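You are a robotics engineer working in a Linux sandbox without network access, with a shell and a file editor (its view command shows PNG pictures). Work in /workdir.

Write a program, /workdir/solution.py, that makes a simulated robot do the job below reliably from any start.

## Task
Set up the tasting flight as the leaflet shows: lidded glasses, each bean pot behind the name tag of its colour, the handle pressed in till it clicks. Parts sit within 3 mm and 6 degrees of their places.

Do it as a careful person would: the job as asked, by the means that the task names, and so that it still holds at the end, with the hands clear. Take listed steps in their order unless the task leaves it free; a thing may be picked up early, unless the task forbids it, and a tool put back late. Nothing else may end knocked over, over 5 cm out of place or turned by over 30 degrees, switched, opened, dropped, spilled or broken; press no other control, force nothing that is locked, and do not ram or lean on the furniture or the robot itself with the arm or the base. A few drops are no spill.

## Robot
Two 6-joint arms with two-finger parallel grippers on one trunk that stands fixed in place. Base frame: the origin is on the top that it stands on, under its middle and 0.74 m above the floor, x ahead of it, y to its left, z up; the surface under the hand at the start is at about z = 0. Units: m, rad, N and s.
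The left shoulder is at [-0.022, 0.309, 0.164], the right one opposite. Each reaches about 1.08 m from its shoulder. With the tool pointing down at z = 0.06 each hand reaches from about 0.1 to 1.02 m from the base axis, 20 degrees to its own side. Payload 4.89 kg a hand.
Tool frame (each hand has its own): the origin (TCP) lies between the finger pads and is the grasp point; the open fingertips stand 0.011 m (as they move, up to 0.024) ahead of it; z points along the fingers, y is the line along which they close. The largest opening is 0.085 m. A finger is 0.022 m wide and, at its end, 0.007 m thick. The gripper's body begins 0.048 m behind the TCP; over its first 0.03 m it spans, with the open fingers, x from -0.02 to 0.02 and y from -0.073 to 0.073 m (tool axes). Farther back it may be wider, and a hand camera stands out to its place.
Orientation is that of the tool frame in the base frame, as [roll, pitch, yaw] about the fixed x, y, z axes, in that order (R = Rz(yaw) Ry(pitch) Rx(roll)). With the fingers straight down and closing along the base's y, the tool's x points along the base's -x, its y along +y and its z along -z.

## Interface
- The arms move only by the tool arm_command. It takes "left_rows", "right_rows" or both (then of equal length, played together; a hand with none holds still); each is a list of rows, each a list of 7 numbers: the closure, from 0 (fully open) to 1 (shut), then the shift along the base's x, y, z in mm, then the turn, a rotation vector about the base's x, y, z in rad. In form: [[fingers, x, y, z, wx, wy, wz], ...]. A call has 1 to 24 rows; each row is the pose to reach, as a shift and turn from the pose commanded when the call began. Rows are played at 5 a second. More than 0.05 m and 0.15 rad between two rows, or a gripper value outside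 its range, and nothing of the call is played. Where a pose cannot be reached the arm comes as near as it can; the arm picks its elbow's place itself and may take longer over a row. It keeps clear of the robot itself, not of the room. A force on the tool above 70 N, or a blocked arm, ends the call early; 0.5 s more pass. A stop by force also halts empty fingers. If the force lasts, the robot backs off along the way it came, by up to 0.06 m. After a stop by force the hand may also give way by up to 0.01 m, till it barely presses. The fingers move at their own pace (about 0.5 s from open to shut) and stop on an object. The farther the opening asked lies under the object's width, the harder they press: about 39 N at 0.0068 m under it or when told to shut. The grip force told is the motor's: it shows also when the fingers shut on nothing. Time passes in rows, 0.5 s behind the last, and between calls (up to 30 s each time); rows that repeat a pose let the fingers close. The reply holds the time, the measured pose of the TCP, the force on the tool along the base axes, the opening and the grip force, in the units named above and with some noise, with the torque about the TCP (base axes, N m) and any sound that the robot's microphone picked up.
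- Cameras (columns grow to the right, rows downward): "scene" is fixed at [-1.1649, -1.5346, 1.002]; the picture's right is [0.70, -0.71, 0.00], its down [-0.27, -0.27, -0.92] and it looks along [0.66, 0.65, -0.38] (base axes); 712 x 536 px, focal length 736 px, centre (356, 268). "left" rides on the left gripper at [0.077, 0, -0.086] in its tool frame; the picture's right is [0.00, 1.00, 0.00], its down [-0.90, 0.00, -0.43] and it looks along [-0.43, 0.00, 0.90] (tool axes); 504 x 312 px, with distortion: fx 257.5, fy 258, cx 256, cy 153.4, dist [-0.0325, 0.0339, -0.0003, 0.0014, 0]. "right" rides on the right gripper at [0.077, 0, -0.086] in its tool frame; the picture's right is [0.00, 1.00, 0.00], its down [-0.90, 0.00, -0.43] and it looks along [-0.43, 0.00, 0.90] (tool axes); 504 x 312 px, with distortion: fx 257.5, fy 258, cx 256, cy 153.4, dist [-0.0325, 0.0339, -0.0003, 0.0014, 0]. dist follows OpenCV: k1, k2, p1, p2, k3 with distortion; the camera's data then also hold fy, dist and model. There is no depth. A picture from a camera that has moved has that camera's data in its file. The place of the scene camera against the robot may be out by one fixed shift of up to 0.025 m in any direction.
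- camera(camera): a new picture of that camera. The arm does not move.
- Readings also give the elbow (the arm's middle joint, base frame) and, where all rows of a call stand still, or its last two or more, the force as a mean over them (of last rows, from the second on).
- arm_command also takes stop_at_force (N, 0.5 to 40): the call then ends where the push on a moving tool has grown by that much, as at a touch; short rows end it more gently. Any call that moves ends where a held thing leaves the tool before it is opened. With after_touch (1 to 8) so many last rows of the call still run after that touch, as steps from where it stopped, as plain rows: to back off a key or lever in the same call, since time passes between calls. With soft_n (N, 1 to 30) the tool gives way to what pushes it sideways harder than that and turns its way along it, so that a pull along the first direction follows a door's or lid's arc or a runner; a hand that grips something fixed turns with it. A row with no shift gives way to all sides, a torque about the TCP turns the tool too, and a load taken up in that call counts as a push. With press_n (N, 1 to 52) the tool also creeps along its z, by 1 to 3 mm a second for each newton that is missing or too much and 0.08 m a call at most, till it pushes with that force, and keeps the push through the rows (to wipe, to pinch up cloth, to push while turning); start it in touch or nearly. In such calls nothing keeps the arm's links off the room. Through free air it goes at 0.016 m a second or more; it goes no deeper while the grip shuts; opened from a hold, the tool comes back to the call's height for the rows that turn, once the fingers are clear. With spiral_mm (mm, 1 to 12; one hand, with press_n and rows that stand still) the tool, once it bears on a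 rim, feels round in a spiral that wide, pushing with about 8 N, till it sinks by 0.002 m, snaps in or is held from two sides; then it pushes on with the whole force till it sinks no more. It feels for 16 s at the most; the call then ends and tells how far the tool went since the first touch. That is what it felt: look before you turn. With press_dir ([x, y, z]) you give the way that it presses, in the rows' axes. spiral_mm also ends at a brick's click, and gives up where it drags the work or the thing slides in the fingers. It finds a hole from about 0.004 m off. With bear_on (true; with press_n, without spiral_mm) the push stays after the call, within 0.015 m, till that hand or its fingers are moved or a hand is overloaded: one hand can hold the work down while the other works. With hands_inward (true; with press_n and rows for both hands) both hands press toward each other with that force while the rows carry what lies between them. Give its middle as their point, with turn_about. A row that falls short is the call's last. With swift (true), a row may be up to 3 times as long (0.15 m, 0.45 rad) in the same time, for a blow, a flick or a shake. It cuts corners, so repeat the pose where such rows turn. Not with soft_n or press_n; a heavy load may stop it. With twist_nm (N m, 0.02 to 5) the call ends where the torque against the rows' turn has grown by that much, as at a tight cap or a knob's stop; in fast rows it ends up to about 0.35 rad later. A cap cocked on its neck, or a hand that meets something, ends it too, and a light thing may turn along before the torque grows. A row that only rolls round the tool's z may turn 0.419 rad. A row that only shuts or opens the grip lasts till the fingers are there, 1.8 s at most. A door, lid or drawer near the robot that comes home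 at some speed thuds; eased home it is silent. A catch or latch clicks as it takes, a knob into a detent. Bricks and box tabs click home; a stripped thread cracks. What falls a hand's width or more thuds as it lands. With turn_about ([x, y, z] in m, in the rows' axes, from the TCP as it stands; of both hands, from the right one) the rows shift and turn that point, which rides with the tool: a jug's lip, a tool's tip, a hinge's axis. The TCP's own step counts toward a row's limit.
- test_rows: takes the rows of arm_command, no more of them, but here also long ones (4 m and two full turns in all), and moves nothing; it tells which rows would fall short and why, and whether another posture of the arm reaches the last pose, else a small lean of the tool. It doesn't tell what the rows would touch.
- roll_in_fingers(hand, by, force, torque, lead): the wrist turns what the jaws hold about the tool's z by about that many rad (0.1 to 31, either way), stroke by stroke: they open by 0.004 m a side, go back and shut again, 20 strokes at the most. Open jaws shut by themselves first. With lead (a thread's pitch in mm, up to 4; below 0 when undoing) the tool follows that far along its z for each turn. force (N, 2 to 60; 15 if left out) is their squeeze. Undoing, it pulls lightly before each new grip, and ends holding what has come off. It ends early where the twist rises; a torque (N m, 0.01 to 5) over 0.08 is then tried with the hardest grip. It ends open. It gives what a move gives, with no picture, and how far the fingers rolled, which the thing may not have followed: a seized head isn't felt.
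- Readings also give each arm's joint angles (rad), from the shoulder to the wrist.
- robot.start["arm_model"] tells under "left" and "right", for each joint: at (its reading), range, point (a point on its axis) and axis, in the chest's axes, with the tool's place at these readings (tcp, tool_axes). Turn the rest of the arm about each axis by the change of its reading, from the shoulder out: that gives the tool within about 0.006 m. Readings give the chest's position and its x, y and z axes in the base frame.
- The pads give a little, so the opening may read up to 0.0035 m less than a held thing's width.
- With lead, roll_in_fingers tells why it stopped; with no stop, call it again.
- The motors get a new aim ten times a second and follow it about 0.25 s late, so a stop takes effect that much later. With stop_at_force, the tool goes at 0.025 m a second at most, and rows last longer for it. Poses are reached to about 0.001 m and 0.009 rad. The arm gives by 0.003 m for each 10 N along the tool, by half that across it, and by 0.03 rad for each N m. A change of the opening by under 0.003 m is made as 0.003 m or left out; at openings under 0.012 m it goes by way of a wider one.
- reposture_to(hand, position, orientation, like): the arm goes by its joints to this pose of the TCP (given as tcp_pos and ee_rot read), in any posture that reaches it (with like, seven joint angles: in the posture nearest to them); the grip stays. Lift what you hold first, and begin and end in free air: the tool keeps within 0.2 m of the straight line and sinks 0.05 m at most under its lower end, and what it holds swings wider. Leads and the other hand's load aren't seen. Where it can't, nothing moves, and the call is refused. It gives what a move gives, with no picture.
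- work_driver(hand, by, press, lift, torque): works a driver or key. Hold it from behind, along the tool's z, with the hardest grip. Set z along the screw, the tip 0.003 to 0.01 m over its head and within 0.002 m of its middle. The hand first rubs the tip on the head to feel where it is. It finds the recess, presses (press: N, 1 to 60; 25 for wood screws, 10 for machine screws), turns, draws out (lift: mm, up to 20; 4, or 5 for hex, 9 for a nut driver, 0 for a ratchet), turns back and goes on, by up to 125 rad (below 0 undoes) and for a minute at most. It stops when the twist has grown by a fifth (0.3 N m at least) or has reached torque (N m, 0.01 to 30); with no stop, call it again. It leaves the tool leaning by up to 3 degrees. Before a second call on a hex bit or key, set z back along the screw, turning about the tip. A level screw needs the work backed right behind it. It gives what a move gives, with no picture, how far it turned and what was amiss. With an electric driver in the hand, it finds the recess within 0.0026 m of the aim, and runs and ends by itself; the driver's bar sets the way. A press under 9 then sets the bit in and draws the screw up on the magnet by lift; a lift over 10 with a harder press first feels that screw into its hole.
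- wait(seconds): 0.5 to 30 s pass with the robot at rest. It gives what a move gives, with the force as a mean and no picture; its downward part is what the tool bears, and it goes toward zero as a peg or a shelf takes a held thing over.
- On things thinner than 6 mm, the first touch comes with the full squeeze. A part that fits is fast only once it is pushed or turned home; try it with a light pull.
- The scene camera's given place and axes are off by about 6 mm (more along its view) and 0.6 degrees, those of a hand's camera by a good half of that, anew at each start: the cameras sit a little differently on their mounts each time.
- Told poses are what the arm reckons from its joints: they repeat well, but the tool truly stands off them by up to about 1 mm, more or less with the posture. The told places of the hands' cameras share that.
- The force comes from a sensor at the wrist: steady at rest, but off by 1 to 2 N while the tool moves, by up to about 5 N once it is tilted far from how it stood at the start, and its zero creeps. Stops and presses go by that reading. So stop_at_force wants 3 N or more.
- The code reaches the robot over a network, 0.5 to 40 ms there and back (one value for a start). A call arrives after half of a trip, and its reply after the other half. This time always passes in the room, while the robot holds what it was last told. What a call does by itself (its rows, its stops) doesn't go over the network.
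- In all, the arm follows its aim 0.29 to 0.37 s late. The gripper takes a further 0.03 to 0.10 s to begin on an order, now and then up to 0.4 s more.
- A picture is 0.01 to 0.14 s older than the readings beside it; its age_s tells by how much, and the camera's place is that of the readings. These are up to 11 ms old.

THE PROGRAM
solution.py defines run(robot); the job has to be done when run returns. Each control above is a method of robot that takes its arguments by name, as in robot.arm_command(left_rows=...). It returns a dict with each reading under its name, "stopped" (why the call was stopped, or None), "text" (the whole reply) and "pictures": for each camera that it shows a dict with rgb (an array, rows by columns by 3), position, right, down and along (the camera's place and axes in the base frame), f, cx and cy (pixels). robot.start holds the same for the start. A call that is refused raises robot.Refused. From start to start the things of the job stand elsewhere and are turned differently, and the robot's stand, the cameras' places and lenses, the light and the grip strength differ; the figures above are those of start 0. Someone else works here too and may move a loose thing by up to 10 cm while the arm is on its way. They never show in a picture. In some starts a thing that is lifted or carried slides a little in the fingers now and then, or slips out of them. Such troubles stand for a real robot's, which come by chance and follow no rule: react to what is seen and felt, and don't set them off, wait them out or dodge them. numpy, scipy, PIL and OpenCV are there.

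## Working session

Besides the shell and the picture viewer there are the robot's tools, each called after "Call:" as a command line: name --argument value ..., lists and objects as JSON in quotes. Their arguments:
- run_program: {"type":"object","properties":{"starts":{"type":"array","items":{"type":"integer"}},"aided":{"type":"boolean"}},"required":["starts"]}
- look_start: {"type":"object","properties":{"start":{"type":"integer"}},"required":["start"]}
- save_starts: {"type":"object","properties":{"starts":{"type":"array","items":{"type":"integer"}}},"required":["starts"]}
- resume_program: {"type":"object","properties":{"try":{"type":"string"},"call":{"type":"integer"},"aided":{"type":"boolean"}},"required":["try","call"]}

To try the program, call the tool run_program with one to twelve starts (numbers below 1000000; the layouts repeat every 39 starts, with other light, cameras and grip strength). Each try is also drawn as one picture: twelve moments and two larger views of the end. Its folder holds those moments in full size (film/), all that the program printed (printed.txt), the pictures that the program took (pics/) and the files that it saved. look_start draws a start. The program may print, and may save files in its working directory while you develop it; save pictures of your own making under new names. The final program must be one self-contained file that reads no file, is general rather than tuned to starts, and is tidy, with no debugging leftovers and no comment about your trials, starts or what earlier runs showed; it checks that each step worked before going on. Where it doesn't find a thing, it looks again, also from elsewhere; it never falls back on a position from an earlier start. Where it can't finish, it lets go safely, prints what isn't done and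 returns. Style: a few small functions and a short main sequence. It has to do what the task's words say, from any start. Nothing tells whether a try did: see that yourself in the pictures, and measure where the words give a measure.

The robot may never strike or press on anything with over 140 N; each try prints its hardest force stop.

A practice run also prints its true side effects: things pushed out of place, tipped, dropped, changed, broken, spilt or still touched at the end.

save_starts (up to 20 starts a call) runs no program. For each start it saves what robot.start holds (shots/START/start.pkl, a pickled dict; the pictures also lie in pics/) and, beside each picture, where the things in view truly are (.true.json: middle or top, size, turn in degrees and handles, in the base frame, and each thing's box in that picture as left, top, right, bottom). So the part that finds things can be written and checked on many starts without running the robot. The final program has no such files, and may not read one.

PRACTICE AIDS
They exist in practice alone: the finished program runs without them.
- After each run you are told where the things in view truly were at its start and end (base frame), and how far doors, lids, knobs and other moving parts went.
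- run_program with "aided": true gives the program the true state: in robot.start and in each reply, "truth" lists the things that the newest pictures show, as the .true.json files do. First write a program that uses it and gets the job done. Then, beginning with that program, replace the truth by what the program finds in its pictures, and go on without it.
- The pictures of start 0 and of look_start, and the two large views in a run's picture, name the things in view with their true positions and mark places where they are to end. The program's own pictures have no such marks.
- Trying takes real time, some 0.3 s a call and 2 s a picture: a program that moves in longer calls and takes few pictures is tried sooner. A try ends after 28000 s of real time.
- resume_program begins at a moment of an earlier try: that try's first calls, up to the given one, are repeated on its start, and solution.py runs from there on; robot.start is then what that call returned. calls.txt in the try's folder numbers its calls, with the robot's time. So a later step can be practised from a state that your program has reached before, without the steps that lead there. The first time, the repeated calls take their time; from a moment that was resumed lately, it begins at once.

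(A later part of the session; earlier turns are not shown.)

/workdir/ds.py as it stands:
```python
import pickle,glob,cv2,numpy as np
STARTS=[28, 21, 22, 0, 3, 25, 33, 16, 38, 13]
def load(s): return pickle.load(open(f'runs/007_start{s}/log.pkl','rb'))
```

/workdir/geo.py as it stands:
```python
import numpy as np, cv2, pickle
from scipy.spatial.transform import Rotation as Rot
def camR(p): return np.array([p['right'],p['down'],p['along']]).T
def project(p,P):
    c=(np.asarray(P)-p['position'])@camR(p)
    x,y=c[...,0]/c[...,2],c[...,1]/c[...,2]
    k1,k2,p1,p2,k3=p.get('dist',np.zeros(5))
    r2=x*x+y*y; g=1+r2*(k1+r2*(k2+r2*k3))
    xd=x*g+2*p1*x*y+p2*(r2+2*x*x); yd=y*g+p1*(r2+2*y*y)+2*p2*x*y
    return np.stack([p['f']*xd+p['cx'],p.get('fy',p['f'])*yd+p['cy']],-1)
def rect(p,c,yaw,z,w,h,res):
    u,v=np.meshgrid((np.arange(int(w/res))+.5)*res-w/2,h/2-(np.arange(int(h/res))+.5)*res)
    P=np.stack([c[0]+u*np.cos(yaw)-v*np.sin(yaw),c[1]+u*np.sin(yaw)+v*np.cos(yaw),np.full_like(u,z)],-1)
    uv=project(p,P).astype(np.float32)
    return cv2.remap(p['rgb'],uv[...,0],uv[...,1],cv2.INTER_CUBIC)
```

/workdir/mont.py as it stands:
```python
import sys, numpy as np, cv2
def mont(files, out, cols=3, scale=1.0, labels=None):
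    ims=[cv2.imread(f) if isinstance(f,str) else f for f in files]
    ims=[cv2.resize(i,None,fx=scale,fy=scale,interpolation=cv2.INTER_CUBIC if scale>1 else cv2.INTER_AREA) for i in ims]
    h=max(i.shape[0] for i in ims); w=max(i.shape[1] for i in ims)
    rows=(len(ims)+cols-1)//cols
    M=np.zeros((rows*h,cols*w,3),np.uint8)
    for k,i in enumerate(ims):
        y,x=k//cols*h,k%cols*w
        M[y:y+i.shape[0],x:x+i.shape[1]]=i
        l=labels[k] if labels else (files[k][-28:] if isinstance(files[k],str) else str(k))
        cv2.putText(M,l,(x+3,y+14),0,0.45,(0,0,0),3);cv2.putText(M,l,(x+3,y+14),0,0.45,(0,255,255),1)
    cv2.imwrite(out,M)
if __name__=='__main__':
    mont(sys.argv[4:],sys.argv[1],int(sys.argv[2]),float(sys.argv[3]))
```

View /workdir/v/a.png

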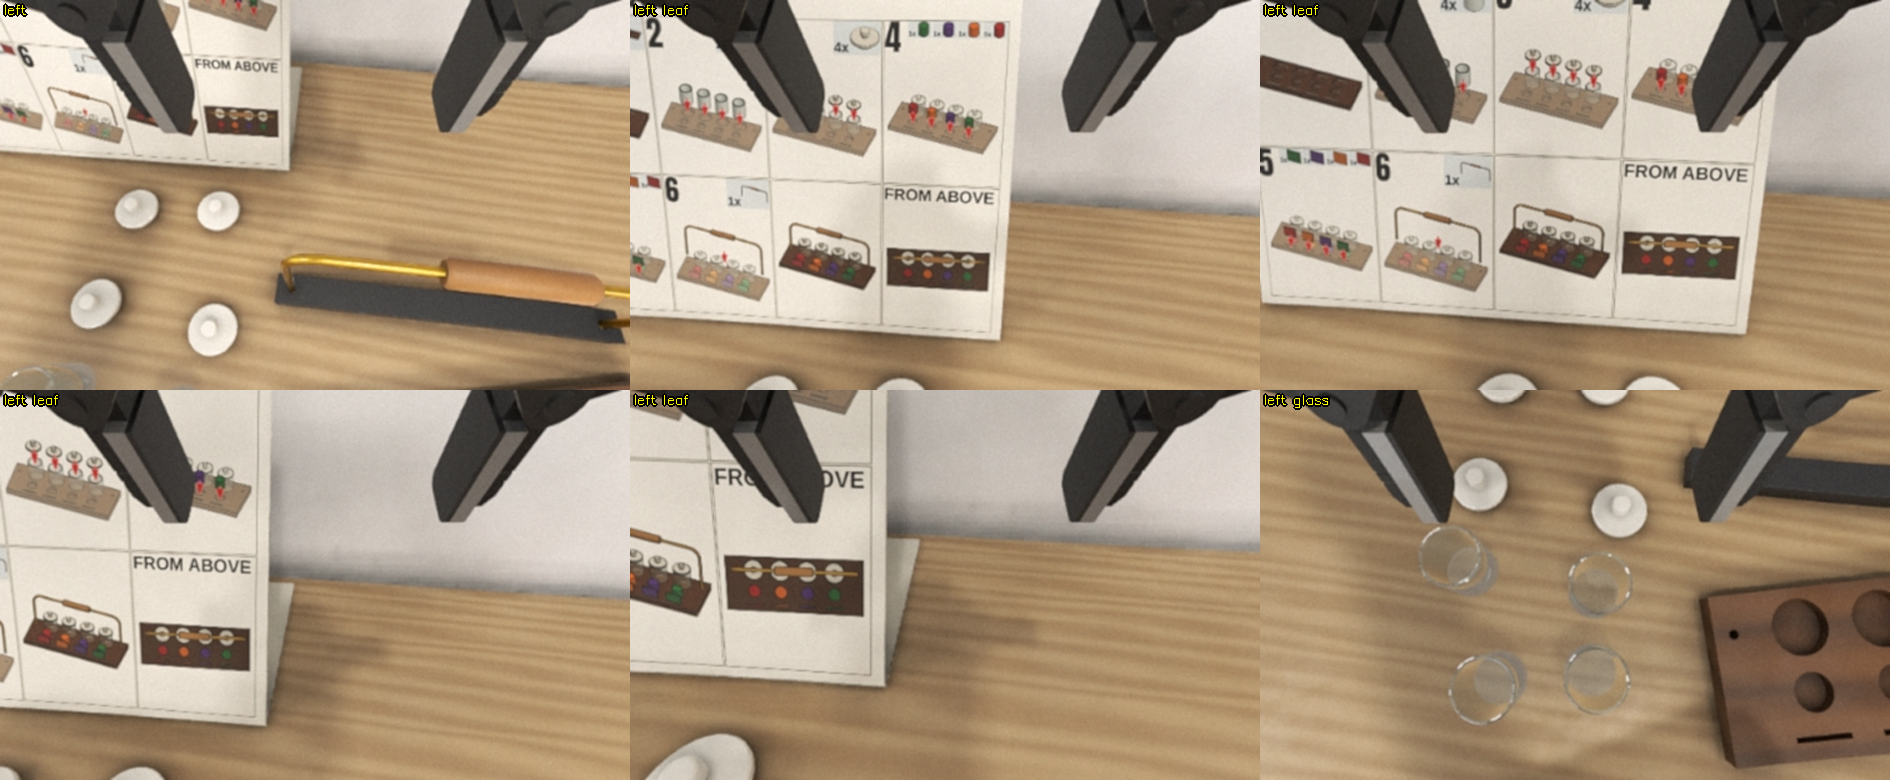

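View /workdir/v/b.png

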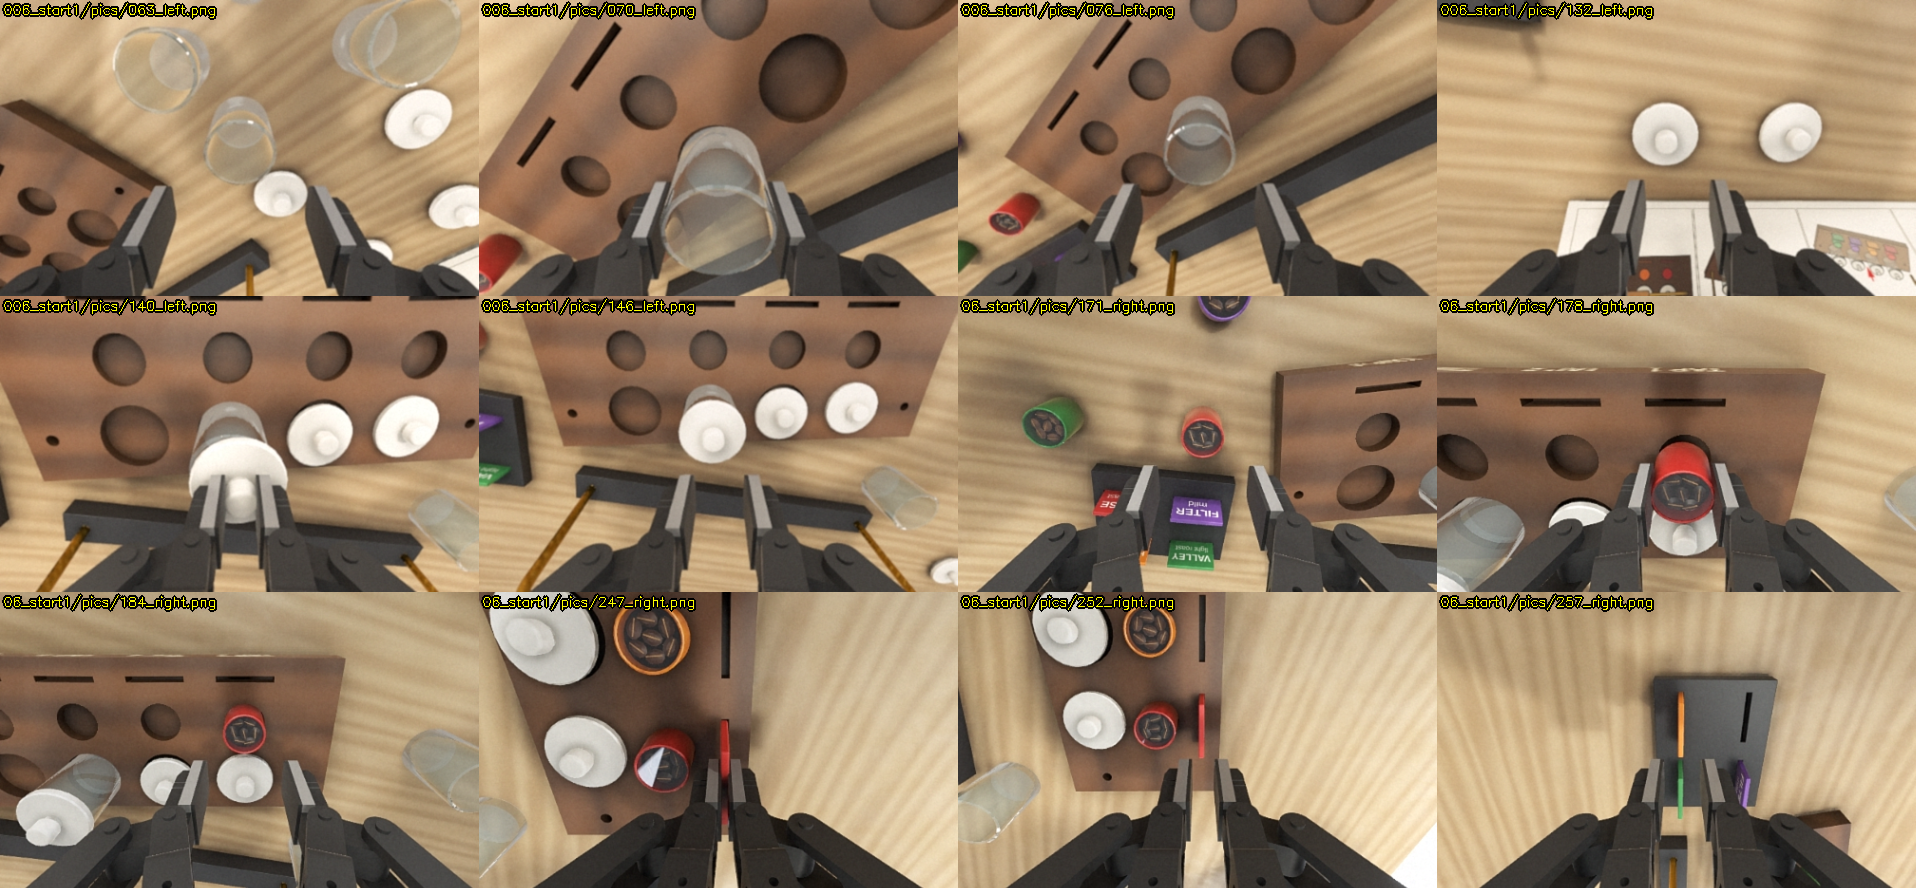

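```bash
cd /workdir; cat > t1.py <<'E'
from ds import *; from mont import mont
ims=[];lab=[]
for s,i in [(28,2),(22,2),(16,1),(38,5)]:
    L=load(s); h=L[i]['hand']
    wood=np.median(np.concatenate([l['pic']['rgb'][:170].reshape(-1,3) for l in L if l['hand']==h]),0)
    rgb=L[i]['pic']['rgb']; n=cv2.GaussianBlur((rgb/wood).astype(np.float32),(0,0),0.8)
    ims.append(rgb[...,::-1].copy()); lab.append(f'{s} {wood}')
    for w,g in [((-1,0,1),500),((-0.5,-0.5,1),500)]:
        c=n@np.array(w,np.float32); ims.append(cv2.cvtColor(np.clip(80+g*c,0,255).astype(np.uint8),cv2.COLOR_GRAY2BGR)); lab.append(str(w))
    c=np.log(n[...,2]/n[...,0]); ims.append(cv2.cvtColor(np.clip(80+500*c,0,255).astype(np.uint8),cv2.COLOR_GRAY2BGR)); lab.append('log')
mont(ims,'v/a.png',4,0.95,lab)
E
python3 t1.py
```

```text
(no output)
```

View /workdir/v/a.png

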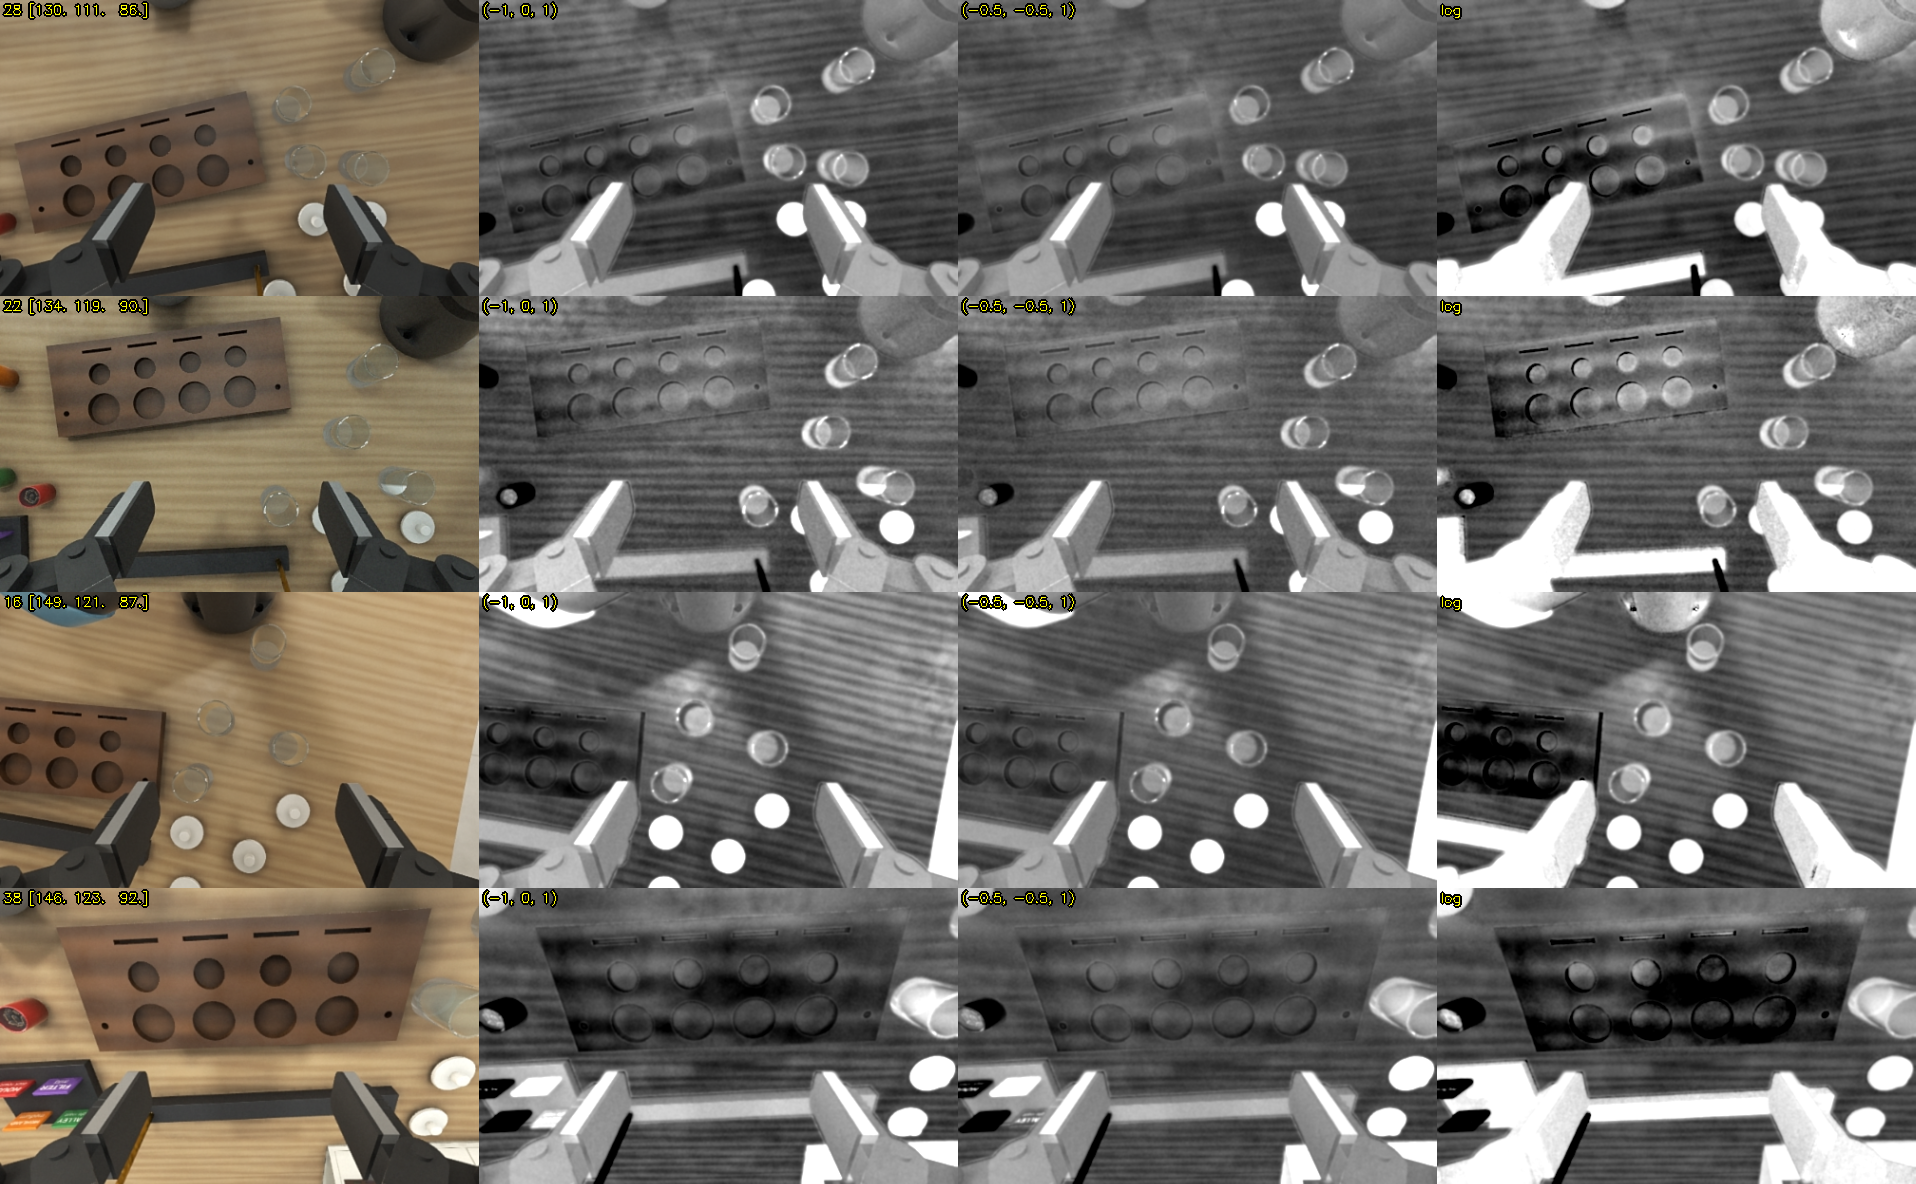

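```bash
mkdir -p /workdir/src; cd /workdir; cat > src/a_geo.py <<'E'
"""Sets up the tasting flight: glasses, lids, bean pots, name tags and handle, in the leaflet's order."""
import itertools
from dataclasses import dataclass

import cv2
import numpy as np
from numpy import pi
from scipy.optimize import least_squares
from scipy.spatial.transform import Rotation

# ---------------------------------------------------------------- geometry


def frame(position=(0, 0, 0), turn=(0, 0, 0)):
    """A 4x4 transform from a position and a rotation vector."""
    pose = np.eye(4)
    pose[:3, :3], pose[:3, 3] = Rotation.from_rotvec(turn).as_matrix(), position
    return pose


def flat(x, y, z=0.0, yaw=0.0):
    return frame((x, y, z), (0, 0, yaw))


def apply(pose, points):
    return np.asarray(points) @ pose[:3, :3].T + pose[:3, 3]


def yaw_of(pose):
    return np.arctan2(pose[1, 0], pose[0, 0])


def wrap(angle):
    return (angle + pi) % (2 * pi) - pi


def cylinder(diameter, low, high, x=0.0, y=0.0):
    angles = np.linspace(0, 2 * pi, 48, endpoint=False)
    return np.array([(x + diameter / 2 * np.cos(a), y + diameter / 2 * np.sin(a), z)
                     for z in {low, high} for a in angles])


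def box(length, width, low, high, x=0.0, y=0.0):
    return np.array(list(itertools.product((x - length / 2, x + length / 2),
                                           (y - width / 2, y + width / 2), {low, high})))


def rod(diameter, left, right, z):
    return cylinder(diameter, left, right)[:, ::-1] + (0, 0, z)
E
cat > t2.py <<'E'
exec(open('src/a_geo.py').read())
import pickle
from geo import project
from mont import mont
def hand_spheres(width):
    a = width / 2
    tip = 0.0245 - 0.057 * (1 - np.sqrt(1 - ((a - 0.006) / 0.057) ** 2))
    finger = [(x, a + 0.0045, tip - z, 0.006) for x in (-0.006, 0.006) for z in (0.005, 0.014, 0.023)]
    finger += [(0, a + 0.011, tip - 0.032, 0.014), (0, a + 0.019, tip - 0.05, 0.02), (0, a / 2 + 0.034, -0.065, 0.022)]
    body = [(0, 0, -z, 0.045) for z in (0.105, 0.15, 0.2)]
    return np.array(finger + [(x, -y, z, r) for x, y, z, r in finger] + body)
L=pickle.load(open('runs/005_start0/log.pkl','rb'))
ims=[]
for l in L[:6]:
    p=l['pic'];h=l['hand'];T=np.eye(4);T[:3,:3]=Rotation.from_euler('xyz',l['last'][h+'_ee_rot']).as_matrix();T[:3,3]=l['last'][h+'_tcp_pos']
    S=hand_spheres(l['last'][h+'_grip_width']);P=apply(T,S[:,:3]);uv=project(p,P);d=(P-p['position'])@p['along']
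    im=cv2.resize(p['rgb'][...,::-1],None,fx=1.25,fy=1.25)
    for (u,v),dd,r in zip(uv,d,S[:,3]):
        if dd>r: cv2.circle(im,(int(u*1.25),int(v*1.25)),int(1.25*p['f']*r/dd),(0,255,0),1)
    ims.append(im)
mont(ims,'v/a.png',3,1)
E
python3 t2.py; python3 -c "
import cv2
from mont import mont
import glob,json
ims=[]
from geo import project
import pickle,numpy as np
for s in range(39):
    st=pickle.load(open(f'shots/{s}/start.pkl','rb')); p=st['pictures']['scene']
    for h in ('left','right'):
        P=np.array(st[h+'_tcp_pos'])+[0,0,.1]; d=np.linalg.norm(P-p['position']); u,v=project(p,P); r=0.17*p['f']/d
        if r<u<712-r and r<v<536-r: ims.append((d/p['f'],cv2.resize(p['rgb'][int(v-r):int(v+r),int(u-r):int(u+r),::-1],(340,340),interpolation=cv2.INTER_CUBIC)))
ims.sort(key=lambda t:t[0]); mont([i for _,i in ims[:10]],'v/b.png',5,1)
"
```

```text
(no output)
```

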